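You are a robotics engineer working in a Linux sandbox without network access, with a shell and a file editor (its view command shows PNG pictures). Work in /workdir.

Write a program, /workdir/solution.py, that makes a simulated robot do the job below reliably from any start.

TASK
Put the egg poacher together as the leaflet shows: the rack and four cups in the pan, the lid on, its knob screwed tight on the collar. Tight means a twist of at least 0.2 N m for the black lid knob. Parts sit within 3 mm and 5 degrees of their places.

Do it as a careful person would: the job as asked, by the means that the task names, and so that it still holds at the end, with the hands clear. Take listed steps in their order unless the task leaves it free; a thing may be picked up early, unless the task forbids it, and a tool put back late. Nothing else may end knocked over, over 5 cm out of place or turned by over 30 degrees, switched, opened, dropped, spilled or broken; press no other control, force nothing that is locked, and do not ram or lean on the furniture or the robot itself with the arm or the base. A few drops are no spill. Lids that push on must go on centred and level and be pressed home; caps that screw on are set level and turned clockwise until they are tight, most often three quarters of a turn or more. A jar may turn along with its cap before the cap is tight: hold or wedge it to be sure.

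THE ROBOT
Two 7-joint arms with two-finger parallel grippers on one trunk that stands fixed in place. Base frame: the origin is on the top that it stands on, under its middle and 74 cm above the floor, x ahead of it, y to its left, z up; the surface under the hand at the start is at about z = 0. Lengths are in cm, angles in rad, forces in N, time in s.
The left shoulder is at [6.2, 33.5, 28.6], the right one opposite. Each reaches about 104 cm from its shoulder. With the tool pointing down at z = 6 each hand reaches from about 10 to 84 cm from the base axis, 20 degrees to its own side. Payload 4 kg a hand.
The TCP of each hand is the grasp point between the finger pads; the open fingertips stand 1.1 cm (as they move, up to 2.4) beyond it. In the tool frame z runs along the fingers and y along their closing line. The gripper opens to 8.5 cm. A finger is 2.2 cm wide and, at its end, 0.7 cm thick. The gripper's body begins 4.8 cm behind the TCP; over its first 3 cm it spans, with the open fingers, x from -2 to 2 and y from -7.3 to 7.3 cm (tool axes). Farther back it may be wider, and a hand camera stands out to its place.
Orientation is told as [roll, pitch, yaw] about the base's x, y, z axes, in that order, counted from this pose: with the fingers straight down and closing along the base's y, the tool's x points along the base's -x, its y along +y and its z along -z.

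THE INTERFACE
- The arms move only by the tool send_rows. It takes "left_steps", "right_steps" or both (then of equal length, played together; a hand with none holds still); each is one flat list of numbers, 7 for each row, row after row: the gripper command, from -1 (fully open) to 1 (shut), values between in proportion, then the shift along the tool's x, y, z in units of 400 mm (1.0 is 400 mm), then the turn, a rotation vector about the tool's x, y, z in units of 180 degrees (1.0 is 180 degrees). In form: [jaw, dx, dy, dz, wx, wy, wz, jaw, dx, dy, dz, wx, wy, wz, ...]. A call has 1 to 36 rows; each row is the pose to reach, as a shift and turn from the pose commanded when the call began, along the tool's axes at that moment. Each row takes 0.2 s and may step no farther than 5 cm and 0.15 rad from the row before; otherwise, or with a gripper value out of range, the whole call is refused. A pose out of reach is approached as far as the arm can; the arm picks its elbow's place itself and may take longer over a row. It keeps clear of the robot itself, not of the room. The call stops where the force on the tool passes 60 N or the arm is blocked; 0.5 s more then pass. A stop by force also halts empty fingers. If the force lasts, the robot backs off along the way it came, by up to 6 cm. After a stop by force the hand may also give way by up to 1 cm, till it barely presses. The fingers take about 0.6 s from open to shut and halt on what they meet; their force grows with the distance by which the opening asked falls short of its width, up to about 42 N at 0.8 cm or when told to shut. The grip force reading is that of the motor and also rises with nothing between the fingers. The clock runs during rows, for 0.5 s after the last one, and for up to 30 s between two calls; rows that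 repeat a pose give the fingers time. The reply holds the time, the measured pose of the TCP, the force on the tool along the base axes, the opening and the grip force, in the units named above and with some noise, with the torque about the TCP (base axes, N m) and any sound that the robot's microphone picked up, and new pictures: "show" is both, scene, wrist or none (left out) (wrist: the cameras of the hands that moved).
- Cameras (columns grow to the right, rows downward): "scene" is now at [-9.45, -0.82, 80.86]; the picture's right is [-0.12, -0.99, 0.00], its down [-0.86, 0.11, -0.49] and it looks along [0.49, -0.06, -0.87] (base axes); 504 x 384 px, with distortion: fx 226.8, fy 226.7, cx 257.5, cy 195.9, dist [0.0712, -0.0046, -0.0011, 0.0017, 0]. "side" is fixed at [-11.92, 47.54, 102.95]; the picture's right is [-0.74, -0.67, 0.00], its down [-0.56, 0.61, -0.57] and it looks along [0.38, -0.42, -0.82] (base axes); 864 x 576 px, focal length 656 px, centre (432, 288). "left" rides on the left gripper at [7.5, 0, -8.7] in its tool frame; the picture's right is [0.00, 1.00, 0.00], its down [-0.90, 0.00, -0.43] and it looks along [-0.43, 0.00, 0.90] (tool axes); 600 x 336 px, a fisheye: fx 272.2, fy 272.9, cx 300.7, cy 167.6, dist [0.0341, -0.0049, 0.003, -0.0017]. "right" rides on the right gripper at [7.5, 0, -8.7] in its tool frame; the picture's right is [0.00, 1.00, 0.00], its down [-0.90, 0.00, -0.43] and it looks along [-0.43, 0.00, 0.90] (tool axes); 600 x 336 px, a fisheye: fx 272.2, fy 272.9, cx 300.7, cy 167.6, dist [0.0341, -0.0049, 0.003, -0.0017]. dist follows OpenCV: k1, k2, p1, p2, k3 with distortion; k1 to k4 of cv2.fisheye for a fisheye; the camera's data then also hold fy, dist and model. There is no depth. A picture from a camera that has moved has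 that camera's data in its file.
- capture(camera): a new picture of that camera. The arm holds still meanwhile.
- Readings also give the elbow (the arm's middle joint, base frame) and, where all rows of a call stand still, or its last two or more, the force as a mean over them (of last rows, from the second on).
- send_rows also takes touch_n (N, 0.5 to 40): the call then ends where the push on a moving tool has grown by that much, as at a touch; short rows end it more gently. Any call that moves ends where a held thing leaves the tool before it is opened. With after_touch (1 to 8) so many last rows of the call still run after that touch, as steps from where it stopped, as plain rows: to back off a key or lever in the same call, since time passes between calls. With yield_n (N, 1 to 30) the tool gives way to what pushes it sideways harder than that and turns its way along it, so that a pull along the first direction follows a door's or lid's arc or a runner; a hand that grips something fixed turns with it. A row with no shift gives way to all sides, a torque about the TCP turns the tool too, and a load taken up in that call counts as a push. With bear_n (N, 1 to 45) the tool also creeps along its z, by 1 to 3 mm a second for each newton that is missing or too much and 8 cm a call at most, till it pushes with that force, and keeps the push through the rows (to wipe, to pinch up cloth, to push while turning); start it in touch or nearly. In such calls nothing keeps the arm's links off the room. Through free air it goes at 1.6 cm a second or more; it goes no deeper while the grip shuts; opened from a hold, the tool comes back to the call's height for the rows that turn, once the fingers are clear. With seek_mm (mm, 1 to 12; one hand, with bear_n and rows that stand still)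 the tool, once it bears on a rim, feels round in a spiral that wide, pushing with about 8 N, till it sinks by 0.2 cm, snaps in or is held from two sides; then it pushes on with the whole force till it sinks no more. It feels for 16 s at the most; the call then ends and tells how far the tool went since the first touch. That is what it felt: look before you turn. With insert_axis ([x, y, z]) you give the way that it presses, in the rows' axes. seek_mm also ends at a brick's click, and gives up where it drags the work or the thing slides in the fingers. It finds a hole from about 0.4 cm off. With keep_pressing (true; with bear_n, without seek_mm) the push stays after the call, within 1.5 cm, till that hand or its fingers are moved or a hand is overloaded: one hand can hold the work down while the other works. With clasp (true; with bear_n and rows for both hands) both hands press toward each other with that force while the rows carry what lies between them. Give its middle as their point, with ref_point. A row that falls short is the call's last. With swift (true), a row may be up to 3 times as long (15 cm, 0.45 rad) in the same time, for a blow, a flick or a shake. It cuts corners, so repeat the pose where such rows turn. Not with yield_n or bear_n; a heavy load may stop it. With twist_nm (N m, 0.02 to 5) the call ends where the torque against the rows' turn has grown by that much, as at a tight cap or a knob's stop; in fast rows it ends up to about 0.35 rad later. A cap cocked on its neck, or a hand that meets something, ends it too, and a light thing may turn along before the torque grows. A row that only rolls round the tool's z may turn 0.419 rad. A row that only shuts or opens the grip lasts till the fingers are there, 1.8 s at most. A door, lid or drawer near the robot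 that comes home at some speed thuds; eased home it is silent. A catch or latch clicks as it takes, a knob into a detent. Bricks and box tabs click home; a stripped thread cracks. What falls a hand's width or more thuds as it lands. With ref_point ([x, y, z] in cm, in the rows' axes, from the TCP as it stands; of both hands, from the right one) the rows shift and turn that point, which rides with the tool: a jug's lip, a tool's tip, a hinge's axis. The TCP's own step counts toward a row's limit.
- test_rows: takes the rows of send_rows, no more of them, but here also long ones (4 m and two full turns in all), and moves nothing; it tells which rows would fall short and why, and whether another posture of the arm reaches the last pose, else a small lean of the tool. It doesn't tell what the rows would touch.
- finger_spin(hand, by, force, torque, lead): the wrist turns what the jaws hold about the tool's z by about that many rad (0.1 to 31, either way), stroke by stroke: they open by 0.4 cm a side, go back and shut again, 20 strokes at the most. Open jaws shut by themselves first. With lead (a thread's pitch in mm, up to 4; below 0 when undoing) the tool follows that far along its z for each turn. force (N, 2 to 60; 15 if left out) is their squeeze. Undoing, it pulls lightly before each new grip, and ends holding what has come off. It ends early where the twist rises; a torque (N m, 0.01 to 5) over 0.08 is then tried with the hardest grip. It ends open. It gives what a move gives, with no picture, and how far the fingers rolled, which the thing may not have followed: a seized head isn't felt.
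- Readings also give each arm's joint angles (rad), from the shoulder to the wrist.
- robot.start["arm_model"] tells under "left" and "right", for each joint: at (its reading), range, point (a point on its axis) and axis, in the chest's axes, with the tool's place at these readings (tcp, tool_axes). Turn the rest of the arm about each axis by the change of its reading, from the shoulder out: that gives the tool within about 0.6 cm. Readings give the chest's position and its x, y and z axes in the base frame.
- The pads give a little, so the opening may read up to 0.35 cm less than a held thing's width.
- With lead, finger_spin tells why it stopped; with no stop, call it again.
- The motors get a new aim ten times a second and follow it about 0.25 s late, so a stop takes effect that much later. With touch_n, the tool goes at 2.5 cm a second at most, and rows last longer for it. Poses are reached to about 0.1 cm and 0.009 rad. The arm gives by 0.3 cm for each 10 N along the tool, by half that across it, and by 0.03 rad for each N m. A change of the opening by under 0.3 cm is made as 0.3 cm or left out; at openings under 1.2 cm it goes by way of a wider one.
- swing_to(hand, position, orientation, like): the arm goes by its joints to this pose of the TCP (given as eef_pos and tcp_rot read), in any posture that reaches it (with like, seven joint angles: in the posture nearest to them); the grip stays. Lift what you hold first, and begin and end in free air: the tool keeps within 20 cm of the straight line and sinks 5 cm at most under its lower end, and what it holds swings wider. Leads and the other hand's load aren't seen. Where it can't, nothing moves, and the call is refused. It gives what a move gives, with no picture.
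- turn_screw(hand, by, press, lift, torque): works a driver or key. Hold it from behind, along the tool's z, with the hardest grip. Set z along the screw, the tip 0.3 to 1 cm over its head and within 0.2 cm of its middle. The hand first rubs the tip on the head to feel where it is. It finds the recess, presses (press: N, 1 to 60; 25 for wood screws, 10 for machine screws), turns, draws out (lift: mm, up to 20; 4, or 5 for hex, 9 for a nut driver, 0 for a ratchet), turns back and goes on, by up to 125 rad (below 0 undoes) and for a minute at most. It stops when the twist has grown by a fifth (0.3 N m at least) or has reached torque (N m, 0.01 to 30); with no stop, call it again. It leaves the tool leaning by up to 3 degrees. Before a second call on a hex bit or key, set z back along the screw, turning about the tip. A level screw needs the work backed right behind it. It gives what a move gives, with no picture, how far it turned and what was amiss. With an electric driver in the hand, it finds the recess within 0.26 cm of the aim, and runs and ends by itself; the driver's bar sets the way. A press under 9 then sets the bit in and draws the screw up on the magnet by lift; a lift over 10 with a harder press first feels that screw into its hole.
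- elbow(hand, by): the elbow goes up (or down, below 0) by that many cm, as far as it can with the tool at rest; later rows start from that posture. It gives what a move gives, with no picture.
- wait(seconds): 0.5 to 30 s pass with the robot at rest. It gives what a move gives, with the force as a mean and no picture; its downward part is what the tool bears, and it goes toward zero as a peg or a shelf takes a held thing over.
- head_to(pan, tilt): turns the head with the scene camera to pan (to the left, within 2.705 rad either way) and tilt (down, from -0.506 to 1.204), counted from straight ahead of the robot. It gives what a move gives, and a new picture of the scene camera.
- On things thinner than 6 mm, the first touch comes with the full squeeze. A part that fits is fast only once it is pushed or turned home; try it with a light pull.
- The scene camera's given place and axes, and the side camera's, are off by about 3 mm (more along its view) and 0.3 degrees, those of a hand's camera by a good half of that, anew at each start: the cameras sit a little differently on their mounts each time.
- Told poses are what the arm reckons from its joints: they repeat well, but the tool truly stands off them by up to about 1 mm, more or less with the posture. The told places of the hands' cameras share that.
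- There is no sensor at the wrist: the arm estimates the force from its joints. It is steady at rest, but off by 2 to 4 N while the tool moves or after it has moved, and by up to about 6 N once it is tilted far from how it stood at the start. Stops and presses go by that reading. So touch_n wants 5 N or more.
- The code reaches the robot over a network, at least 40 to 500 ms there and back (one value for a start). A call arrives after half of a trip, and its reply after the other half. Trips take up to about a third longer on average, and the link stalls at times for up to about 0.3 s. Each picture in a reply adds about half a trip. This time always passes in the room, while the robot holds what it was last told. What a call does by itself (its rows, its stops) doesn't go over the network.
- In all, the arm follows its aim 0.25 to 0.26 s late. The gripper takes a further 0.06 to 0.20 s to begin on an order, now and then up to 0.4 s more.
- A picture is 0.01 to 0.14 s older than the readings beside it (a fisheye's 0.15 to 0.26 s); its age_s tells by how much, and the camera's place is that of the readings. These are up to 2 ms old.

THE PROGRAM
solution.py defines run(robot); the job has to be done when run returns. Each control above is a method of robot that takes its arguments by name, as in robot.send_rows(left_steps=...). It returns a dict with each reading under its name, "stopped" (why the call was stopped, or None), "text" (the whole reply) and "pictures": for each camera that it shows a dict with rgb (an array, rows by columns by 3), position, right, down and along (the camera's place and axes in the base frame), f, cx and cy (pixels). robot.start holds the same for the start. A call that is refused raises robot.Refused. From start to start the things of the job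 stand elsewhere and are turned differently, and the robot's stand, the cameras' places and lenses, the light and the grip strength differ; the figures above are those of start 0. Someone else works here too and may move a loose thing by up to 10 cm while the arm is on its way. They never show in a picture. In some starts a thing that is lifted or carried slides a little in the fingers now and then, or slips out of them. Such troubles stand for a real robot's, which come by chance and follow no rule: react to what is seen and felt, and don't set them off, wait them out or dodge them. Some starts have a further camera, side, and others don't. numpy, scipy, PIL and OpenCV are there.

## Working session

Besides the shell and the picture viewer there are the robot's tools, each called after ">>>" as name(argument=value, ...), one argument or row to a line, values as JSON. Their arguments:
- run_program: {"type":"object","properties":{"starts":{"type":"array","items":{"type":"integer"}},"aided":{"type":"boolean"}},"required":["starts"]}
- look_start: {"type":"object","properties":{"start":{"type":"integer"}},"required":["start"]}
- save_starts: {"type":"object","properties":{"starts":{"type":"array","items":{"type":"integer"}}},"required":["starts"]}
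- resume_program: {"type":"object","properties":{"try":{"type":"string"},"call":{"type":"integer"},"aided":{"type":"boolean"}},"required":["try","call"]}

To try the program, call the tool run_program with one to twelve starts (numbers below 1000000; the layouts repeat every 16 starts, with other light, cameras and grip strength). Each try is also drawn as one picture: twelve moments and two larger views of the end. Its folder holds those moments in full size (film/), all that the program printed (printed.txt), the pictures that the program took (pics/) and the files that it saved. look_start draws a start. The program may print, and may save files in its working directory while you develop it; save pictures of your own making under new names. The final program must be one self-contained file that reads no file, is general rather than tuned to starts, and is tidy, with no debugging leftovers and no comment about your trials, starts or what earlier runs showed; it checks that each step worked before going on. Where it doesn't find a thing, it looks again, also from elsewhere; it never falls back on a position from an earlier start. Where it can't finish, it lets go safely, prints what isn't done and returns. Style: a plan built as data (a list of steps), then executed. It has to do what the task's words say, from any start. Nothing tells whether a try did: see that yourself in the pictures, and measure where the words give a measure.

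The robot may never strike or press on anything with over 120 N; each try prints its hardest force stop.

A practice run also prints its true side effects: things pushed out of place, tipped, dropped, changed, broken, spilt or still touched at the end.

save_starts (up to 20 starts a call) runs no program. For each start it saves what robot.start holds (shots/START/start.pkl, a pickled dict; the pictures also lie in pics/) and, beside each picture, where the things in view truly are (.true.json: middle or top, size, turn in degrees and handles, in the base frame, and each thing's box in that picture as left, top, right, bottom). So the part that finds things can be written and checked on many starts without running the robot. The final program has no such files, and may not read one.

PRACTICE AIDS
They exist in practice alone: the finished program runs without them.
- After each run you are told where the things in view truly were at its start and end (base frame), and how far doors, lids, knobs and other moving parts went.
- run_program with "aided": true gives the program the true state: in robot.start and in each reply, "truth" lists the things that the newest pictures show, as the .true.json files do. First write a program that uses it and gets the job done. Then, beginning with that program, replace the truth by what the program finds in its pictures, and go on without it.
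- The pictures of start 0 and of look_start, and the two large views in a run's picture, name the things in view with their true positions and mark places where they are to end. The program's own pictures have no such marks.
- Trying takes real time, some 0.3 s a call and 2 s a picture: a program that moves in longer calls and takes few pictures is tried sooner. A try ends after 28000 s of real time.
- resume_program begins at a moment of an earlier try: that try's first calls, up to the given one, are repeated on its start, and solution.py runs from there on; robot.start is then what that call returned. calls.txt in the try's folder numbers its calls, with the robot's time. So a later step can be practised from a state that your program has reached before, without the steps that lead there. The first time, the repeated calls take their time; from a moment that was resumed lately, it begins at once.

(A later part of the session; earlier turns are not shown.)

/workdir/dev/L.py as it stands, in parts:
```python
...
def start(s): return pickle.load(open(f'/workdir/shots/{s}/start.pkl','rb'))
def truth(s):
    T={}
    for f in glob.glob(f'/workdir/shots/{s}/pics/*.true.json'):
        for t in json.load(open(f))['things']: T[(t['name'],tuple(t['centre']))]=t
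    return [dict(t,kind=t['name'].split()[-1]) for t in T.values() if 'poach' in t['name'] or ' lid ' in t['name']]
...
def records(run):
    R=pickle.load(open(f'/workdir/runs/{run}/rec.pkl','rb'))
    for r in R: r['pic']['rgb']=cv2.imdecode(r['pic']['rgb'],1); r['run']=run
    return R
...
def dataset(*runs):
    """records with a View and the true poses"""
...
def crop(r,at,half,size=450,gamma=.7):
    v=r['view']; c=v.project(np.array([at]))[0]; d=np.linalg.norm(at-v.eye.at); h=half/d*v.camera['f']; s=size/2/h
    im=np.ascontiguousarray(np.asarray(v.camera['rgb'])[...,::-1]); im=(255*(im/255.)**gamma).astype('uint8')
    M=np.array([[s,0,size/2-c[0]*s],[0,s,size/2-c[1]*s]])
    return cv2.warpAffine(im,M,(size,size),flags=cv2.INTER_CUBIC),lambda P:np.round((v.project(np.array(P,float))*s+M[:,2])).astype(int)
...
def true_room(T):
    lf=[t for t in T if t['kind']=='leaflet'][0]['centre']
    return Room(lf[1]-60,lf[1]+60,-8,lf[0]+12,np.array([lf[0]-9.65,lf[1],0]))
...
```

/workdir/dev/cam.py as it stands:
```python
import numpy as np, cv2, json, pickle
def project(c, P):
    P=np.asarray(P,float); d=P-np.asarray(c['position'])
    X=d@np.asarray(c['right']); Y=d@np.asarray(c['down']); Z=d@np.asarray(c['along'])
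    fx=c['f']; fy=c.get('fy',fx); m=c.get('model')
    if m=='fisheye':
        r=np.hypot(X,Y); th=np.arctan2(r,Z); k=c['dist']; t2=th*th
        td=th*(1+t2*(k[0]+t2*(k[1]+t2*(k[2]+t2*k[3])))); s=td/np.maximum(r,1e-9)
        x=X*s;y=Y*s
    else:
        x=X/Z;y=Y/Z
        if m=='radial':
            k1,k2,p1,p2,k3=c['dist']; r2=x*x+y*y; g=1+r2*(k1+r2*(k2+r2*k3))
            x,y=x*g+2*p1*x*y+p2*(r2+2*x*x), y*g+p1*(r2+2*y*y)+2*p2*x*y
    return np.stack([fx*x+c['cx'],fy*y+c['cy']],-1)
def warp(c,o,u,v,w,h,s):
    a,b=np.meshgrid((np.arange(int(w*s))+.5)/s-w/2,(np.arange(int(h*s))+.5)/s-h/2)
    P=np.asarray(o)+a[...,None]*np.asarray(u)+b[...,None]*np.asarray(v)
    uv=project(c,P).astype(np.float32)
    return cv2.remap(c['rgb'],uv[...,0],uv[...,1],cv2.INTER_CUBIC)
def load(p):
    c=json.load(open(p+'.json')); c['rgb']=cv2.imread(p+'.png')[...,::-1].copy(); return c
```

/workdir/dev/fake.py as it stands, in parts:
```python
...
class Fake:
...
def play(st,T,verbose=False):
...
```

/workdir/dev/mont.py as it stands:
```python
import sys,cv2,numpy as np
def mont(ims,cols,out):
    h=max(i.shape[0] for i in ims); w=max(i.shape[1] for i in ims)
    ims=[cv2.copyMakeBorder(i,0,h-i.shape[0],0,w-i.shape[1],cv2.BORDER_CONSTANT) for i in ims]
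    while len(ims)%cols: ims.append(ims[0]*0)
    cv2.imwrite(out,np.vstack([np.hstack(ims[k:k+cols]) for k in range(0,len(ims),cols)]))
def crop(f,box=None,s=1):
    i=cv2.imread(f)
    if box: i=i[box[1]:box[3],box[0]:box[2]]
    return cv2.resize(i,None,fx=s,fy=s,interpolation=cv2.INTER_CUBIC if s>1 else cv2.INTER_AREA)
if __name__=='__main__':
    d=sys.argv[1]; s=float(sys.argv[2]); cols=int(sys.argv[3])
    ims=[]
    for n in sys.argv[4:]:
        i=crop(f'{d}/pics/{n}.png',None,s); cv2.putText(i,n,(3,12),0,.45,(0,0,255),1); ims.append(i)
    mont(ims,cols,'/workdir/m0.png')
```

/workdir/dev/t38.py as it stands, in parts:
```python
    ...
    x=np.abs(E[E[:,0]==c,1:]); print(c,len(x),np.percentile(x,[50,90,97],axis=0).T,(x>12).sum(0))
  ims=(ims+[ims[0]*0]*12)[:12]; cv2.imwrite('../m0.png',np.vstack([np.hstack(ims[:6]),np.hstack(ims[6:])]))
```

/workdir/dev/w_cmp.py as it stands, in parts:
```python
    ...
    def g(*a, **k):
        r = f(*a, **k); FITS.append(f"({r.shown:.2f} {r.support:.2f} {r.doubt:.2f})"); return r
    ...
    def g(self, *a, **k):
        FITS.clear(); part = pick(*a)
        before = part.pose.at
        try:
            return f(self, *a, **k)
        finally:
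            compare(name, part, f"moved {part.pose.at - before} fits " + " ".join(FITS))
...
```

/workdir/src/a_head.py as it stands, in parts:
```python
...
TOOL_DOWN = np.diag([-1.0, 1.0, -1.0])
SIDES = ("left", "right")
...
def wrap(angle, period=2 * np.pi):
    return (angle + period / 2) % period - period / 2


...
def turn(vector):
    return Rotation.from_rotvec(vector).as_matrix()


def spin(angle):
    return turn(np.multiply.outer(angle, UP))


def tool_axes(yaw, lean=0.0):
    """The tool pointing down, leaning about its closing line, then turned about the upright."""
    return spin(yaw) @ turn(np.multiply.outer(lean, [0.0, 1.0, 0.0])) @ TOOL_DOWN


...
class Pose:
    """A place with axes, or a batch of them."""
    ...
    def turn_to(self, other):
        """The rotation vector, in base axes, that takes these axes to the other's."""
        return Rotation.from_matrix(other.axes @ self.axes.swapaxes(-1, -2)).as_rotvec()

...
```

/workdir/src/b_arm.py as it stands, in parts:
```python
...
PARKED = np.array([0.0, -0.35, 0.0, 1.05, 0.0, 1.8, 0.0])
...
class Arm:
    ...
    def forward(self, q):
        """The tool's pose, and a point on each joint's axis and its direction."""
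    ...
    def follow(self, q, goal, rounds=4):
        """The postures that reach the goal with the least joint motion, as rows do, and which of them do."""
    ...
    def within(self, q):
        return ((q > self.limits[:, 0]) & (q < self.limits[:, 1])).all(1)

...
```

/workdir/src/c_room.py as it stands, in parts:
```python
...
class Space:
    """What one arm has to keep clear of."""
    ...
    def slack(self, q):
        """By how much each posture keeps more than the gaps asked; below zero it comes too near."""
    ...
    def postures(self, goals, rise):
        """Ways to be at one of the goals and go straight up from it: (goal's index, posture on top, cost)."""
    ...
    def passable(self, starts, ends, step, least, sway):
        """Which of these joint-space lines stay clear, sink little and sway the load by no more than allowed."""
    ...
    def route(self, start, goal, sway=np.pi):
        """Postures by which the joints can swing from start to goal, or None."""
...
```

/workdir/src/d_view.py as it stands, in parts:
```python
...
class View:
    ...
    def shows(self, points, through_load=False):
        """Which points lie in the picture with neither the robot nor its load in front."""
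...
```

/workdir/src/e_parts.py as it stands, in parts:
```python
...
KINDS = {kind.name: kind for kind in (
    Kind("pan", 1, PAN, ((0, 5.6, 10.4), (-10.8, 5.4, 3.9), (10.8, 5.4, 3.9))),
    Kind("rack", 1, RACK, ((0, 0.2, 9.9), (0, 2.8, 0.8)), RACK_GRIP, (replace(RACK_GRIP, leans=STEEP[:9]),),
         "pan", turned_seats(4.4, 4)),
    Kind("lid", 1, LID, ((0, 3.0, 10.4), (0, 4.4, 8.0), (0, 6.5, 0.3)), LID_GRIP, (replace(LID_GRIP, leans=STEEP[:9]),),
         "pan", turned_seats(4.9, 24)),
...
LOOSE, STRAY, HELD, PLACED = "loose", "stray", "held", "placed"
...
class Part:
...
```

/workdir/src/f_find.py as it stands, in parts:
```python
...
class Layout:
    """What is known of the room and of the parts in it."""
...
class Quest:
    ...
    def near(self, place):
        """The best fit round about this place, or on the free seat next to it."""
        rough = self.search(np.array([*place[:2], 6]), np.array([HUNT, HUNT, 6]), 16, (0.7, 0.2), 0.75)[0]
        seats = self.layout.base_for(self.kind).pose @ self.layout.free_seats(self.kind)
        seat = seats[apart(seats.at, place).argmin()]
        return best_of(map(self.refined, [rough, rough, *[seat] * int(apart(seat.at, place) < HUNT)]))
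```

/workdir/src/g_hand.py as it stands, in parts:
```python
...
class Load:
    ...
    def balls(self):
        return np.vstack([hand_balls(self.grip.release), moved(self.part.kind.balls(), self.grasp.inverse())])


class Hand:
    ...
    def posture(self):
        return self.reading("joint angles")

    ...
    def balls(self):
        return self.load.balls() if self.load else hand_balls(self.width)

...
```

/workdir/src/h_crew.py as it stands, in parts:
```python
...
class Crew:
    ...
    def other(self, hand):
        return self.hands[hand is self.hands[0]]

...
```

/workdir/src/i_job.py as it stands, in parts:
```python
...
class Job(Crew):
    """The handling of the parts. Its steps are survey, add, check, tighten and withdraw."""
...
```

```bash
cd /workdir/runs; awk '/===== put the collar/{f=1} /===== put the knob/{f=0} f' 017_start76/log.txt | grep -v "^[0-9]* [0-9.]* s" | cut -c1-230; echo; awk '/===== set the rack/{f=1} /===== set cup 1/{f=0} f' 017_start79/log.txt | cut -c1-200
```

```text
===== put the collar on the lid's stud 752.7
    track collar true [ 15.5  -13.2    0.05] belief-true [-0.05  0.02 -0.05] yaw 0.0 tilt 0.0 / 0 moved [-0.43 -0.21  0.  ] fits (1.00 1.00 0.02)
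    track collar true [ 15.5  -13.2    0.05] belief-true [-0.05 -0.01 -0.05] yaw 0.0 tilt 0.0 / 0 moved [-0.01 -0.02  0.  ] fits (1.00 1.00 0.02)
    took collar grip 4.0 reads 4.02 33.0 lean 0.01 tilt 0.00
    gauge collar true [ 15.4  -13.2    1.95] belief-true [-0.05 -0.05 -0.02] yaw 0.0 tilt 0.0 / 0 moved [-0.03 -0.05 -0.  ] fits (0.78 0.95 0.02)
!!!!! SETBACK the collar slipped out of the fingers
    track lid true [35.4   9.4   4.95] belief-true [ 0.03  0.29 -0.05] yaw 0.0 tilt 0.0 / 0 moved [0.03 0.31 0.  ] fits (1.00 0.79 0.03)
    locate collar near [26.13 -5.91  0.  ] support 0.55 mid [28.85  3.24  4.45] tilt/yaw [ 40. 172.] true ([21.3, 8.3, 0.5], 180, 96.0)
    track lid true [35.4   9.4   4.95] belief-true [ 0.06  0.25 -0.05] yaw 0.0 tilt 0.0 / 0 moved [ 0.03 -0.04  0.  ] fits (0.88 0.83 0.02)
    locate collar near [21.5  8.5  0. ] support 0.81 mid [21.23  8.34  0.45] tilt/yaw [  3. 104.] true ([21.3, 8.3, 0.5], 180, 96.0)
!!!!! SETBACK the collar is not where it was
    track collar true [21.3   8.3   0.05] belief-true [-0.1   0.03 -0.05] yaw 0.0 tilt 0.0 / 180 moved [0. 0. 0.] fits (1.00 0.47 0.03) (1.00 0.47 0.03)
    track lid true [35.4   9.4   4.95] belief-true [-0.05  0.16 -0.05] yaw 0.0 tilt 0.0 / 0 moved [-0.11 -0.09  0.  ] fits (0.82 0.72 0.03)
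    locate collar near [21.2   8.33  0.  ] support 0.84 mid [21.24  8.29  0.45] tilt/yaw [  0. 165.] true ([21.3, 8.3, 0.5], 180, 96.0)
    track collar true [21.3   8.3   0.05] belief-true [ 0.   -0.02 -0.05] yaw 0.0 tilt 0.0 / 180 moved [ 0.06 -0.01  0.  ] fits (1.00 0.56 0.02)
    took collar grip 4.0 reads 4.02 32.1 lean 0.00 tilt 0.00
    gauge collar true [21.2   8.3   2.05] belief-true [ 0.09 -0.08 -0.03] yaw 0.0 tilt 0.0 / 180 moved [ 0.   -0.06  0.  ] fits (0.76 0.55 0.02) (0.76 0.55 0.02) (0.76 0.56 0.02) (0.78 0.23 0.06) (0.99 0.06 0.06)
    gauge collar true [35.3   9.7  12.35] belief-true [-0.12 -0.06  0.25] yaw 0.0 tilt 8.3 / 180 moved [-0.18  0.07  0.27] fits (0.81 0.88 0.08)
    track lid true [35.4   9.4   4.95] belief-true [ 0.03 -0.01 -0.05] yaw 0.0 tilt 0.0 / 0 moved [ 0.08 -0.17  0.  ] fits (0.79 0.82 0.02)
    lowered [35.43  9.39  9.3 ] tilt 0.00 short 0.38
!!!!! SETBACK the collar sits askew
    confirm collar true [35.4   9.4   9.35] belief-true [ 0.03 -0.01 -0.05] yaw 0.0 tilt 0.0 / 180 moved [ 0.07 -0.01 -0.38] fits (1.00 0.81 0.06)
    track lid true [35.5   9.4   4.95] belief-true [-0.12 -0.02 -0.05] yaw 0.0 tilt 0.0 / 0 moved [-0.05 -0.01  0.  ] fits (1.00 0.79 0.02)
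    locate collar near [35.43  9.39  9.3 ] support 0.69 mid [35.5   9.18  9.59] tilt/yaw [ 17. -58.] true ([35.4, 9.4, 9.8], 180, 93.0)
    locate collar near [ 4.5 30.5  0. ] support 0.18 mid [-0.19 32.1   1.09] tilt/yaw [ 35. -46.] true ([35.4, 9.4, 9.8], 180, 93.0)
    took collar grip 4.0 reads 4.13 32.9 lean 0.16 tilt 0.30
!!!!! SETBACK the collar slipped out of the fingers
    locate collar near [ 39.01 -15.03   0.  ] support 0.98 mid [39.03 -7.72  0.45] tilt/yaw [  0. -72.] true ([39.0, -7.7, 0.5], 0, 24.0)
    track collar true [39.   -7.7   0.05] belief-true [ 0.05 -0.07 -0.05] yaw 0.0 tilt 0.0 / 0 moved [ 0.02 -0.05  0.  ] fits (1.00 1.00 0.01)
    took collar grip 4.0 reads 4.13 33.1 lean 0.00 tilt 0.00
    gauge collar true [39.   -7.7   2.05] belief-true [-0.02 -0.11 -0.01] yaw 0.0 tilt 0.1 / 0 moved [-0.1  -0.01  0.  ] fits (0.76 0.96 0.02)
    gauge collar true [35.4   9.4  12.25] belief-true [ 0.01 -0.11  0.11] yaw 0.0 tilt 0.3 / 0 moved [ 0.04 -0.04 -0.  ] fits (0.81 0.83 0.02)
    track lid true [35.4   9.3   4.95] belief-true [-0.05 -0.04 -0.05] yaw 0.0 tilt 0.0 / 0 moved [-0.03 -0.12  0.  ] fits (0.77 0.82 0.02)
    lowered [35.35  9.26  9.3 ] tilt 0.00 short 0.08
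    confirm collar true [35.4   9.4   9.35] belief-true [-0.05 -0.14 -0.05] yaw 0.0 tilt 0.0 / 0 moved [-0.02 -0.03 -0.08] fits (1.00 0.93 0.02)

===== set the rack into the pan 33.7
22 36.7 swing r 0.0  [30.31, -32.93, 67.36] [-0.003, 0.642, 3.138] w 8.5 0.0 F [1.2, 0.2, 2.2] Mz -0.2  
23 39.8 swing l 0.02  [56.74, 20.78, 21.67] [0.002, 0.004, 2.096] w 8.5 0.2 F [-0.4, -0.5, 0.2] Mz 0.07  
    track rack true [55.9 23.2  0. ] belief-true [0. 0. 0.] yaw -0.4 tilt 0.0 / 0 moved [0.46 0.07 0.  ] fits (1.00 1.00 0.01)
26 44.9 swing l 0.03  [55.88, 23.24, 13.93] [0.002, 0.002, 1.354] w 8.5 0.1 F [0.8, -1.1, -0.3] Mz 0.16  
27 46.1 send_ l 1  [55.9, 23.24, 13.91] [0.002, 0.002, 1.354] w 3.74 0.0 F [0.8, -1.1, -0.3] Mz 0.15  
28 47.2 send_ l 3  [55.88, 23.13, 7.56] [0.002, 0.002, 1.356] w 3.74 0.1 F [0.6, -0.7, -0.3] Mz -0.04  
    track rack true [55.9 23.2  0. ] belief-true [-0.    0.01  0.  ] yaw -0.3 tilt 0.0 / 0 moved [-0.    0.01  0.  ] fits (0.83 1.00 0.01)
31 49.1 send_ l 1  [55.91, 23.21, 6.63] [-0.007, -0.005, 1.356] w 3.74 0.1 F [-0.4, 0.4, 1.0] Mz 0.11  
32 51.1 send_ l 7 {'touch_n': 8.0} [55.85, 23.2, 3.4] [0.004, -0.004, 1.356] w 3.74 0.1 F [0.3, 0.2, 0.2] Mz 0.13  
33 52.3 send_ l 1  [55.85, 23.23, 3.41] [0.002, 0.003, 1.356] w 1.6 31.7 F [0.3, -0.4, 0.9] Mz 0.1  
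34 53.4 send_ l 3  [55.88, 23.25, 5.42] [0.003, 0.002, 1.356] w 1.6 31.8 F [1.0, -1.1, -3.0] Mz -0.03  
    took rack grip 1.6 reads 1.6 31.8 lean 0.00 tilt 0.00
    gauge rack true [55.8 23.2  2. ] belief-true [0.04 0.03 0.01] yaw -0.3 tilt 0.1 / 0 moved [-0.08  0.    0.  ] fits (0.66 0.98 0.01)
37 55.8 send_ l 3  [55.78, 23.2, 13.89] [0.003, 0.002, 1.356] w 1.6 31.5 F [1.6, -0.3, -1.4] Mz 0.14  
38 57.1 swing l 0.03  [50.86, 18.29, 18.38] [0.004, -0.002, 1.333] w 1.6 32.1 F [0.6, 0.7, -1.7] Mz -0.05  
39 59.5 swing l 0.01  [39.03, -8.13, 17.1] [0.007, 0.002, 1.305] w 1.6 31.9 F [1.5, 0.6, -2.6] Mz 0.17  
40 60.5 swing l 0.02  [36.48, -9.91, 13.88] [0.004, 0.003, 1.278] w 1.6 32.0 F [0.2, -1.5, -1.8] Mz 0.1  
41 61.4 send_ l 2  [36.5, -9.99, 9.93] [0.004, 0.003, 1.278] w 1.6 32.1 F [-0.4, -1.0, -1.7] Mz 0.11  
    gauge rack true [ 36.4 -10.    6.6] belief-true [ 0.03  0.01 -0.08] yaw -0.1 tilt 0.1 / 0 moved [-0.03  0.03  0.  ] fits (0.67 0.92 0.01)
!!!!! SETBACK the pan is not where it was
    track pan true [ 36.3 -10.    0. ] belief-true [0.12 0.04 0.  ] yaw 0.3 tilt 0.0 / 0 moved [0. 0. 0.] fits (0.23 1.00 0.19)
44 63.6 send_ l 2  [36.43, -9.86, 13.9] [0.004, 0.002, 1.278] w 1.6 31.2 F [1.5, -1.1, -1.6] Mz 0.0  
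45 64.6 send_ l 2  [36.48, -10.09, 10.01] [0.0, 0.005, 1.287] w 1.6 31.6 F [0.5, 0.1, -0.5] Mz 0.06  
    gauge rack true [ 36.5 -10.    6.6] belief-true [-0.04 -0.03 -0.02] yaw -0.6 tilt 0.2 / 0 moved [ 0.03  0.07 -0.  ] fits (0.66 0.89 0.01)
!!!!! SETBACK the pan is not where it was
    track pan true [ 36.3 -10.    0. ] belief-true [0.12 0.04 0.  ] yaw 0.3 tilt 0.0 / 0 moved [0. 0. 0.] fits (0.23 1.00 0.19)
48 66.8 send_ l 2  [36.44, -10.02, 13.92] [0.0, 0.005, 1.287] w 1.6 32.0 F [0.7, 0.4, -0.5] Mz 0.02  
49 67.9 send_ l 2  [36.5, -9.95, 9.88] [0.0, 0.005, 1.287] w 1.6 31.9 F [1.0, -0.9, -1.1] Mz 0.16  
    gauge rack true [36.5 -9.9  6.5] belief-true [-0.03 -0.04 -0.01] yaw -0.6 tilt 0.2 / 0 moved [ 0.03  0.05 -0.  ] fits (0.66 0.89 0.01)
    track pan true [ 36.3 -10.    0. ] belief-true [-0.01 -0.04  0.  ] yaw 0.2 tilt 0.0 / 0 moved [-0.12 -0.08  0.  ] fits (0.27 0.98 0.04)
52 69.8 send_ l 1  [36.35, -10.04, 9.82] [0.0, 0.005, 1.287] w 1.6 32.2 F [2.1, -1.2, -1.8] Mz 0.09  
54 73.8 send_ l 12 {'touch_n': 6.0} [36.33, -10.05, 7.8] [0.002, 0.0, 1.281] w 1.6 32.1 F [0.3, -0.2, -0.6] Mz 0.13 stopped in row 12 (left hand): the force on the tool changed by as much as was asked
    lowered [ 36.29 -10.04   4.4 ] tilt 0.00 short -0.01
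55 74.8 send_ l 1  [36.33, -10.05, 7.78] [0.002, 0.0, 1.281] w 2.96 0.1 F [0.9, -0.2, -0.4] Mz 0.14  
56 76.1 send_ l 4  [36.29, -10.02, 10.32] [0.002, 0.0, 1.281] w 2.96 0.1 F [0.2, -1.4, 0.5] Mz 0.11  
57 77.1 send_ l 2  [36.35, -10.09, 13.51] [0.002, 0.0, 1.281] w 2.96 0.1 F [0.5, -0.5, -1.1] Mz 0.15  
    confirm rack true [ 36.3 -10.    4.4] belief-true [-0.01 -0.04  0.  ] yaw 0.2 tilt 0.0 / 0 moved [ 0.01 -0.    0.01] fits (0.85 0.88 0.01)
```

```bash
cd /workdir/dev; cat > t42.py <<'EOF'
from L import *
D=dataset('017_start76')
ims=[]
for r in D:
    if r['cam'] not in SIDES: continue
    for k,t in r['true']:
        if k=='collar' and r['n']>330 and np.linalg.norm(r['view'].eye.at-t['centre'])<32 and r['view'].shows(np.array([t['centre']]),True)[0]:
            im,_=crop(r,np.array(t['centre']),3,size=220,gamma=.8)
            cv2.putText(im,f"{r['n']} t{t['tilt']} d{np.linalg.norm(r['view'].eye.at-t['centre']):.0f}",(2,14),0,.5,(0,255,255),1); ims.append(im)
print(len(ims))
ims=ims[:32]; ims+= [0*ims[0]]*(-len(ims)%8)
cv2.imwrite('../m0.png',np.vstack([np.hstack(ims[i:i+8]) for i in range(0,len(ims),8)]))
EOF
python3 t42.py
```

```text
26
```

View /workdir/m0.png

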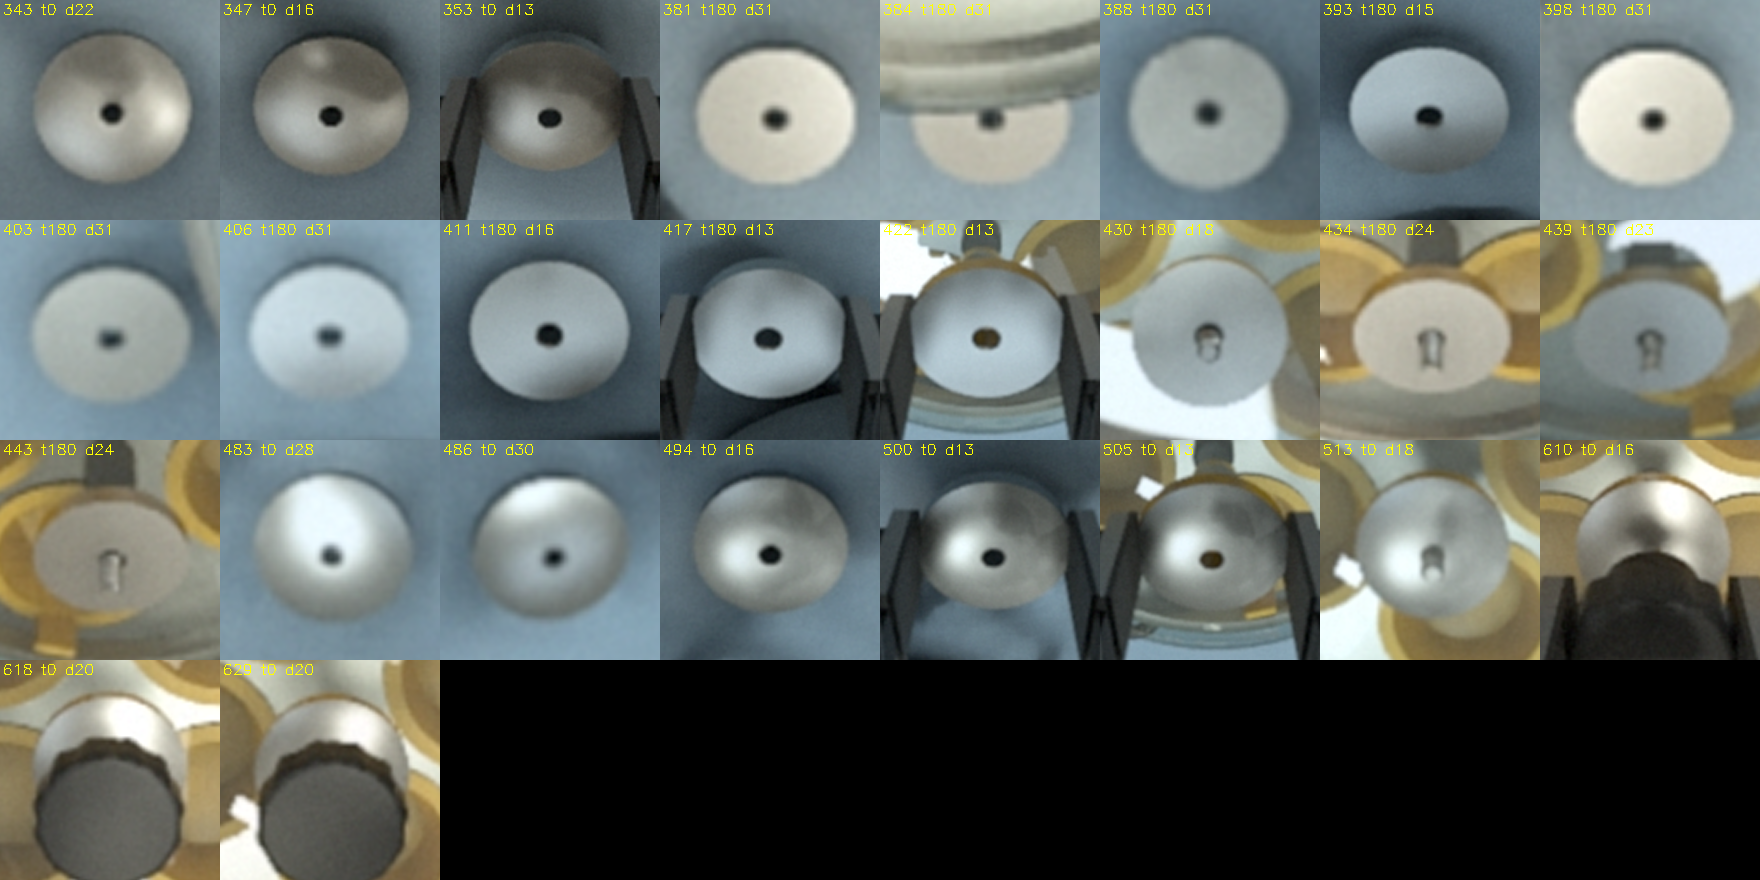

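```bash
cd /workdir/runs; awk '/===== screw/{f=1} f' 017_start72/log.txt | head -22 | cut -c1-200; grep -B2 -A6 REFUSED 017_start75/log.txt | cut -c1-250; tail -5 017_start72/calls.txt | cut -c1-300; ls 017_start72; grep -n swing 017_start72/calls.txt | tail -6 | cut -c1-400
```

```text
===== screw the knob tight 390.7
253 395.8 swing r 0.04  [28.81, -2.38, 17.0] [-0.105, -0.377, -0.562] w 4.81 0.1 F [0.9, 0.3, -0.3] Mz -0.01  
254 398.1 swing r 0.01  [26.55, 2.38, 16.87] [-0.007, -0.785, -0.26] w 4.81 0.1 F [0.6, 2.5, 1.1] Mz -0.14  
255 399.4 send_ r 1  [26.56, 2.36, 16.87] [0.005, -0.782, -0.269] w 1.47 0.1 F [0.4, 2.1, 0.4] Mz -0.04  
256 400.5 send_ r 2  [26.56, 2.33, 12.45] [-0.007, -0.789, -0.253] w 1.47 0.0 F [1.3, 3.7, 2.3] Mz -0.24  
257    rest Mz -0.31 F [2.0, 0.2, 0.9] [1.3, 4.4, 2.0]
258 404.1 send_ r 11 {'touch_n': 6.0} [26.51, 2.44, 10.89] [-0.002, -0.789, -0.259] w 1.47 0.0 F [0.3, 1.8, 3.3] Mz -0.01 stopped in row 9 (right hand): the force on the tool changed by as much as was
259 405.4 send_ r 3  [26.5, 2.46, 10.86] [-0.002, -0.794, -0.26] w 1.52 0.7 F [-0.8, 0.1, 16.4] Mz -0.01  
260 408.8 swing l 0.02  [35.63, -0.09, 19.1] [0.0, -0.002, 2.093] w 5.24 0.0 F [1.3, 0.3, 0.1] Mz 0.13  
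261 409.6 send_ l 1  [35.67, -0.08, 19.15] [0.0, 0.0, 2.094] w 5.24 0.0 F [1.2, 0.4, 0.0] Mz 0.14  
262    rest Mz 0.15 F [1.3, 0.2, 0.1] [-0.7, 0.4, 16.5]
    track lid true [35.6   0.    4.85] belief-true [-0.02  0.04  0.05] yaw 0.0 tilt 0.0 / 0 moved [-0.08  0.09  0.  ] fits (0.89 0.89 0.02)
264 412.3 send_ l 2  [35.5, 0.1, 15.68] [0.0, 0.0, 2.094] w 5.2 0.0 F [1.1, 0.2, 0.9] Mz -0.21  
265 414.2 send_ l 6 {'touch_n': 8.0} [35.6, 0.04, 13.22] [0.0, 0.0, 2.094] w 5.2 0.1 F [1.2, -0.7, 0.4] Mz -0.17  
266 416.2 send_ l 5  [35.63, -0.04, 13.21] [0.002, 0.002, -2.482] w 5.2 0.0 F [-0.5, -0.8, 0.0] Mz -0.04  
267 417.5 send_ l 1  [35.64, 0.0, 13.22] [0.001, 0.002, -2.485] w 3.52 29.4 F [-0.1, -3.4, 0.2] Mz 0.01  
268    rest Mz -0.01 F [-0.1, -1.4, 0.0] [-0.5, 0.5, 16.1]
269 423.9 send_ l 23 {'twist_nm': 0.45} [35.7, 0.01, 13.17] [0.0, 0.0, 0.391] w 3.52 29.8 F [4.4, -0.3, -0.5] Mz -0.15  
270 425.0 send_ l 1  [35.59, 0.02, 13.15] [0.0, 0.0, 0.391] w 4.76 0.1 F [1.8, -0.1, -0.5] Mz -0.09  
271    rest Mz -0.09 F [1.7, 0.0, -0.6] [-0.5, 0.5, 16.0]
272 429.9 send_ l 9  [35.61, 0.01, 13.18] [0.003, 0.0, -2.486] w 4.76 0.0 F [0.4, -0.7, 1.6] Mz 0.05  
273 431.2 send_ l 1  [35.66, -0.0, 13.2] [0.005, 0.002, -2.487] w 3.56 29.9 F [0.9, -1.2, 2.1] Mz 0.05  
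===== set cup 2 into the rack 133.6
!!!!! SETBACK it found no way there; nothing moved
REFUSED swing_to it found no way there; nothing moved (array([ 0.  , -0.35,  0.  ,  1.05,  0.  ,  1.8 ,  0.  ]), array([ 0.36,  0.29,  0.02,  2.15, -0.02,  0.69,  0.46]))
87 136.4 swing r 0.07  [44.99, -23.36, 31.23] [0.058, 0.208, -2.603] w 1.28 0.1 F [-2.0, -1.3, 1.0] Mz -0.19  
88 138.4 swing r 0.0  [43.04, -28.4, 51.1] [0.063, 0.424, -2.861] w 1.28 0.0 F [-1.8, -2.1, 0.6] Mz 0.02  
89 140.4 swing r 0.01  [30.34, -32.91, 67.29] [-0.002, 0.642, 3.14] w 1.28 0.1 F [-1.0, -1.8, 0.6] Mz 0.24  
90 143.5 swing l 0.14  [35.71, 1.98, 46.32] [0.232, 0.237, 3.026] w 8.52 0.2 F [-1.3, -0.3, 0.9] Mz -0.07  
91 146.7 swing l 0.01  [6.51, -13.87, 16.38] [-0.003, 0.003, 2.618] w 8.52 0.1 F [0.3, -1.0, 0.4] Mz 0.1  
    track cup true [  5.8 -14.1   0. ] belief-true [-0.03  0.03  0.  ] yaw 1.0 tilt 0.0 / 0 moved [-0.73 -0.2   0.  ] fits (1.00 0.98 0.02)
328 544.2 s send_rows
329 545.4 s wait
330 546.7 s send_rows
331 548.0 s send_rows
332 548.9 s send_rows
calls.txt
film
film.png
log.txt
pics
printed.txt
rec.pkl
solution.py
225:225 353.3 s swing_to
226:226 357.1 s swing_to
241:241 378.1 s swing_to
253:253 395.8 s swing_to
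254:254 398.1 s swing_to
260:260 408.8 s swing_to
```

```bash
cd /workdir/runs; for s in 73 75 76; do grep -A16 "grip 0.75" 017_start$s/log.txt | grep -v "track\|locate" | cut -c1-170 | grep "took\|swing\|lowered"; done; grep -h -A14 "grip 0.75" 015_*/log.txt 017_start{72,74,77,78,79,80,81,82,83}/log.txt | grep "grip 0.75\|lowered"
```

```text
    took cup grip 0.75 reads 0.88 28.1 lean 0.26 tilt 0.00
203 401.9 swing l 0.04  [38.96, 16.24, 14.77] [-0.263, 0.0, -2.094] w 0.88 29.0 F [1.8, -2.0, -1.3] Mz 0.04  
    lowered [36. 18.  0.] tilt 0.00 short 1.31
211 423.4 swing l 0.04  [32.66, 12.21, 20.64] [0.0, -0.304, 1.049] w 1.96 0.1 F [2.2, 1.8, -2.2] Mz 0.01  
215 431.9 swing l 0.0  [42.74, 18.05, 20.69] [0.002, -0.299, 3.14] w 8.52 0.1 F [1.3, -2.9, 0.5] Mz -0.09  
218 439.6 swing l 0.09  [32.69, 23.91, 20.7] [-0.002, -0.302, -1.049] w 8.52 0.1 F [1.0, -4.3, 2.0] Mz 0.2  
221 463.6 swing l 0.0  [35.32, 14.84, 16.08] [0.002, 0.002, 2.679] w 8.52 0.1 F [1.1, -0.7, 0.2] Mz 0.01  
    took cup grip 0.75 reads 0.84 31.4 lean 0.30 tilt 0.00
132 217.3 swing l 0.04  [38.32, 17.56, 14.86] [0.265, 0.15, 2.393] w 0.8 30.8 F [0.5, -2.6, 0.1] Mz 0.06  
    lowered [36. 15.  0.] tilt 0.00 short 1.55
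140 232.6 swing l 0.04  [32.7, 9.21, 20.66] [-0.002, -0.297, 1.045] w 2.0 0.1 F [-1.3, 0.0, 1.5] Mz -0.06  
144 240.6 swing l 0.01  [42.75, 14.98, 20.7] [-0.002, -0.295, 3.138] w 8.52 0.2 F [-0.8, -1.8, 1.2] Mz 0.13  
147 245.5 swing l 0.01  [30.27, 32.85, 67.34] [0.0, 0.646, -3.138] w 8.52 0.0 F [-0.9, -1.2, 0.7] Mz -0.15  
148 248.2 swing r 0.06  [45.46, -7.86, 51.82] [0.145, 0.197, -2.219] w 1.28 0.1 F [-1.3, -1.5, -0.3] Mz 0.19  
149 250.9 swing r 0.01  [32.69, 20.91, 20.7] [-0.002, -0.3, -1.051] w 1.28 0.0 F [-0.5, -1.9, 0.5] Mz 0.22  
    took cup grip 0.75 reads 0.82 32.5 lean 0.26 tilt 0.00
91 167.6 swing l 0.01  [26.5, -8.46, 15.52] [-0.265, -0.002, -2.358] w 0.82 32.7 F [-1.8, 0.1, -0.7] Mz 0.07  
    lowered [24. -6.  0.] tilt 0.00 short 1.43
99 190.3 swing l 0.02  [20.6, -11.81, 20.68] [-0.005, -0.298, 1.047] w 1.99 0.1 F [-2.1, -0.7, -0.1] Mz -0.02  
103 199.7 swing l 0.01  [30.69, -6.03, 20.65] [-0.003, -0.296, -3.14] w 8.46 0.0 F [-1.3, -0.2, 1.0] Mz 0.03  
106 205.6 swing l 0.01  [30.34, 32.91, 67.4] [0.004, 0.639, -3.138] w 8.46 0.0 F [-0.4, -2.3, -0.1] Mz 0.33  
107 210.2 swing r 0.01  [20.59, -0.25, 20.64] [0.002, -0.3, -1.045] w 8.5 0.0 F [0.4, -1.7, 0.5] Mz -0.06  
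    took cup grip 0.75 reads 0.86 32.8 lean 0.40 tilt 0.66
153 342.3 swing l 0.01  [21.84, -8.85, 15.73] [-0.265, -0.298, 2.435] w 0.7 32.3 F [-1.9, -0.4, 1.1] Mz -0.04  
    lowered [24. -6.  0.] tilt 0.00 short 0.59
161 360.1 swing l 0.01  [43.45, 4.75, 25.83] [0.003, -0.302, 2.62] w 1.99 0.1 F [-1.4, -0.1, 0.5] Mz 0.0  
165 366.7 swing l 0.02  [27.23, -11.85, 20.71] [-0.003, -0.298, 2.095] w 8.5 0.1 F [-1.3, -1.5, -0.8] Mz -0.03  
168 374.5 swing l 0.01  [27.25, -0.16, 20.71] [0.0, -0.3, -2.093] w 8.5 0.1 F [-1.2, 0.2, -0.4] Mz 0.14  
171 386.7 swing l 0.06  [17.15, -6.05, 20.64] [-0.004, -0.3, 0.005] w 8.5 0.0 F [0.0, -0.9, 0.0] Mz 0.22  
    took cup grip 0.75 reads 0.82 32.9 lean 0.27 tilt 0.01
214 488.6 swing r 0.07  [26.44, -8.37, 15.66] [-0.271, -0.007, -2.351] w 0.82 32.6 F [-0.5, -0.8, -0.8] Mz 0.13  
    lowered [24. -6.  0.] tilt 0.00 short 1.45
222 507.1 swing r 0.01  [30.34, -32.89, 67.39] [-0.002, 0.64, -3.14] w 1.95 0.0 F [1.2, -1.5, -0.3] Mz 0.15  
223 511.9 swing l 0.02  [20.58, -11.86, 20.7] [-0.002, -0.298, 1.046] w 8.5 0.0 F [-1.2, -1.7, 0.5] Mz 0.12  
226 519.6 swing l 0.01  [30.71, -6.01, 20.69] [0.004, -0.297, 3.14] w 8.5 0.2 F [-1.7, -0.1, 0.2] Mz -0.04  
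229 525.5 swing l 0.01  [30.3, 32.87, 67.37] [0.003, 0.637, -3.142] w 8.5 0.0 F [-0.3, -2.2, -0.3] Mz 0.31  
230 530.1 swing r 0.01  [20.62, -0.22, 20.68] [-0.002, -0.302, -1.047] w 1.95 0.1 F [0.5, -0.8, 0.7] Mz 0.07  
    took cup grip 0.75 reads 0.9 33.1 lean 0.30 tilt 0.01
272 630.6 swing r 0.03  [26.5, -8.3, 15.89] [-0.265, -0.15, -2.316] w 0.9 32.8 F [-0.6, -0.7, -0.4] Mz -0.09  
    lowered [24. -6.  0.] tilt 0.00 short 0.35
280 650.5 swing r 0.02  [27.62, -8.11, 15.83] [-0.003, -0.298, 2.62] w 2.03 0.0 F [-0.7, -1.3, 0.0] Mz -0.04  
284 657.0 swing r 0.06  [24.27, -3.0, 16.82] [-0.002, -0.002, -3.14] w 8.5 0.1 F [0.7, -0.7, -0.7] Mz 0.05  
    took cup grip 0.75 reads 0.88 40.6 lean 0.30 tilt 0.01
    lowered [24.  0.  0.] tilt 0.00 short 0.20
```

```bash
cd /workdir/dev; cat > t43.py <<'EOF'
# routing benchmark: collect problems
from L import *
import L
from fake import Fake
P=[]
def grab(space,a,b,sway,tag): P.append((tag,space.arm.side,space.carried,space.room,space.robot,space.posts,space.floor,a,b,sway,space.arm.s))
def crew(run):
    R=records(run); st=R[-1]['state']; F=Fake(dict(R[0]['state'],pictures={})); J=Job(F); J.rig.state.update({k:v for k,v in st.items()})
    T=[dict(t,kind=t['name'].split()[-1]) for r in R[:4] for t in r['truth']]
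    J.layout=Layout(true_room(T)); pan=[t for t in T if t['name']=='poacher pan'][0]
    J.layout.parts=[Part(KINDS['pan'],Pose(np.array([*pan['centre'][:2],0.])),PLACED),Part(KINDS['lid'],Pose(np.array([*pan['centre'][:2],4.9])),PLACED)]
    return J
def problem(J,hand,goal,partner=None):
    space=J.space(hand,hand.balls(),partner=J.other(hand).posture[None] if partner is None else partner); space.floor,space.posts=KINDS['lid'].top+1.5,space.posts+[0,0,1.2,.5]
    return space,hand.posture,goal
if __name__=='__main__':
    J=crew('017_start75'); sp,a,b=problem(J,J.hands[0],PARKED); print(a,sp.slack(np.array([a,b]))); t=time.time(); print(sp.route(a,b),time.time()-t)
    J=crew('017_start72')
    for h,at,rot in ((J.hands[0],[35.68,-.13,19.59],[0,0,-2.749]),(J.hands[1],[26.57,2.75,19.74],[.005,-.799,-.265])):
        q=h.posture[None]; g=Pose(np.array(at),Rotation.from_euler('xyz',rot).as_matrix()@TOOL_DOWN); s=h.pose
        for k in np.linspace(0,1,10): q=h.arm.follow(q,Pose(s.at+k*(g.at-s.at),turn(k*s.turn_to(g))@s.axes))[0]
        J.rig.state[h.side+'_joint angles']=q[0]
    for h in J.hands:
        sp,a,b=problem(J,h,PARKED); print(a,sp.slack(np.array([a,b]))); t=time.time(); print(sp.route(a,b),time.time()-t)
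EOF
python3 t43.py
```

```text
[2.47 0.78 0.02 1.29 0.35 1.56 0.6 ] [ 2.95 17.03]
None 0.3537778854370117
[ 1.07  0.44  0.33  1.69 -0.16  1.04 -1.08] [ 2.93 12.96]
[array([ 0.  , -0.35,  0.  ,  1.05,  0.  ,  1.8 ,  0.  ])] 0.002272367477416992
[ 1.56  0.52 -0.04  1.91  0.86  1.17  0.74] [ 2.93 16.45]
[array([ 1.31, -0.21, -0.06,  1.35,  0.25,  1.76,  0.75]), array([ 0.72, -0.23,  0.09,  1.43,  0.29,  1.72,  0.47]), array([ 0.  , -0.35,  0.  ,  1.05,  0.  ,  1.8 ,  0.  ])] 0.08236169815063477
```

```bash
cd /workdir/dev; cat > t44.py <<'EOF'
from t43 import *
import fake,io,contextlib
def scatter(self,start,near,spread,sway,random):
    if sway>=np.pi: via=near+random.normal(0,spread,near.shape)
    else:
        tool,upright=self.arm.forward(near)[0],self.arm.forward(start[None])[0][0]
        axes=spin(wrap(tool.yaw-upright.yaw)+random.normal(0,spread,len(near)))@upright.axes
        via=self.arm.follow(near,Pose(tool.at+random.normal(0,25*spread,tool.at.shape),axes))[0]
    return via
def tree(self,start,goal,sway=np.pi,seed=0):
    least=min(self.slack(np.array([start,goal])).min(),0)-0.05
    random=np.random.default_rng(seed)
    def clear(a,b):
        good=self.passable(a,b,0.2,least,sway)
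        if good.any(): good[good]=self.passable(a[good],b[good],0.04,least,sway)
        return good
    def length(path): return np.linalg.norm(np.diff(path,axis=0),axis=1).sum()+0.5*len(path)
    sides=[[[start]],[[goal]]]
    for spread in (0.2,0.2,0.3,0.3,0.4,0.4,0.5,0.5,0.5,0.6,0.6,0.6,0):
        tips=[np.array([p[-1] for p in paths]) for paths in sides]
        a,b=np.unravel_index(np.argsort(cdist(*tips),axis=None)[:60],(len(tips[0]),len(tips[1])))
        good=clear(tips[0][a],tips[1][b])
        if good.any():
            path=min((sides[0][i]+sides[1][j][::-1] for i,j in zip(a[good],b[good])),key=length)
            stops=[]
            while len(path)>1:
                path=path[np.flatnonzero(clear(np.tile(path[0],(len(path)-1,1)),np.array(path[1:])))[-1:].sum()+1:]; stops.append(path[0])
            return stops
        ends=[t[random.integers(len(t),size=100)] for t in tips]
        via=scatter(self,start,ends[0]+random.random((100,1))*(ends[1]-ends[0]),spread,sway,random)
        via=via[self.arm.within(via)&(self.slack(via)>0)]
        for paths,t in zip(sides,tips):
            if len(via):
                i=cdist(via,t).argmin(1); good=clear(t[i],via)
                paths+=[paths[k]+[q] for k,q in zip(i[good],via[good])]
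if __name__=='__main__':
    PR=[]; old=Space.route
    def rec(self,a,b,sway=np.pi):
        r=old(self,a,b,sway)
        if r is None or len(r)>1: PR.append(('fake',self,a,b,sway))
        return r
    Space.route=rec
    for s in range(int(sys.argv[1]),16,2):
        with contextlib.redirect_stdout(io.StringIO()): fake.play(start(s),truth(s))
    Space.route=old
    J=crew('017_start75'); rng=np.random.default_rng(int(sys.argv[1])); PR.append(('75',*problem(J,J.hands[0],PARKED),np.pi))
    for k in range(60):
        h=J.hands[k%2]; sp,_,_=problem(J,h,PARKED,PARKED[None]); qs=[]
        while len(qs)<2:
            g=Pose(np.array([[rng.uniform(-20,30),rng.uniform(-45,45),20]]),tool_axes(rng.uniform(0,7,1),rng.uniform(-.6,.3,1)))
            i,q,c=sp.postures(g,0.)
            if len(q): qs.append(q[c.argmin()])
        PR.append(('hard',sp,qs[0],qs[1] if k%4<2 else PARKED,np.pi))
    out={}
    for tag,sp,a,b,sway in PR:
        row=[]
        for f in (old,tree):
            t=time.time(); r=f(sp,a,b,sway); row.append((r is not None,len(r or ()),np.abs(np.diff([a,*r],axis=0)).max(1).sum() if r else 0,time.time()-t))
        out.setdefault(tag+('L' if sway<3 else ''),[]).append(row)
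    for tag,rows in out.items():
        r=np.array(rows,float); both=r[:,:,0].all(1)
        print(tag,len(r),'ok',r[:,:,0].sum(0),'stops',r[both][:,:,1].mean(0),'len',r[both][:,:,2].mean(0),'cpu',r[:,:,3].mean(0),r[:,:,3].max(0))
EOF
export OMP_NUM_THREADS=1 OPENBLAS_NUM_THREADS=1; (python3 t44.py 0 > o0 2>&1 & python3 t44.py 1 > o1 2>&1; wait); cat o0 o1 | grep -v Warn
```

```text
  print(tag,len(r),'ok',r[:,:,0].sum(0),'stops',r[both][:,:,1].mean(0),'len',r[both][:,:,2].mean(0),'cpu',r[:,:,3].mean(0),r[:,:,3].max(0))
  ret = um.true_divide(
fakeL 4 ok [4. 4.] stops [2. 2.] len [1.35 1.34] cpu [0.09 0.36] [0.12 0.48]
fake 35 ok [35. 35.] stops [2.03 2.03] len [1.64 1.67] cpu [0.06 0.39] [0.15 0.84]
75 1 ok [0. 1.] stops [nan nan] len [nan nan] cpu [0.19 0.38] [0.19 0.38]
hard 60 ok [57. 60.] stops [1.54 1.53] len [2.05 2.06] cpu [0.04 0.15] [0.21 0.74]
  print(tag,len(r),'ok',r[:,:,0].sum(0),'stops',r[both][:,:,1].mean(0),'len',r[both][:,:,2].mean(0),'cpu',r[:,:,3].mean(0),r[:,:,3].max(0))
  ret = um.true_divide(
fake 32 ok [32. 32.] stops [2.03 2.06] len [1.61 1.65] cpu [0.06 0.4 ] [0.18 0.67]
fakeL 3 ok [3. 3.] stops [2.33 2.  ] len [0.86 0.91] cpu [0.1  0.24] [0.16 0.32]
75 1 ok [0. 1.] stops [nan nan] len [nan nan] cpu [0.18 0.38] [0.18 0.38]
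hard 60 ok [59. 60.] stops [1.69 1.71] len [2.22 2.21] cpu [0.05 0.21] [0.31 0.69]
```

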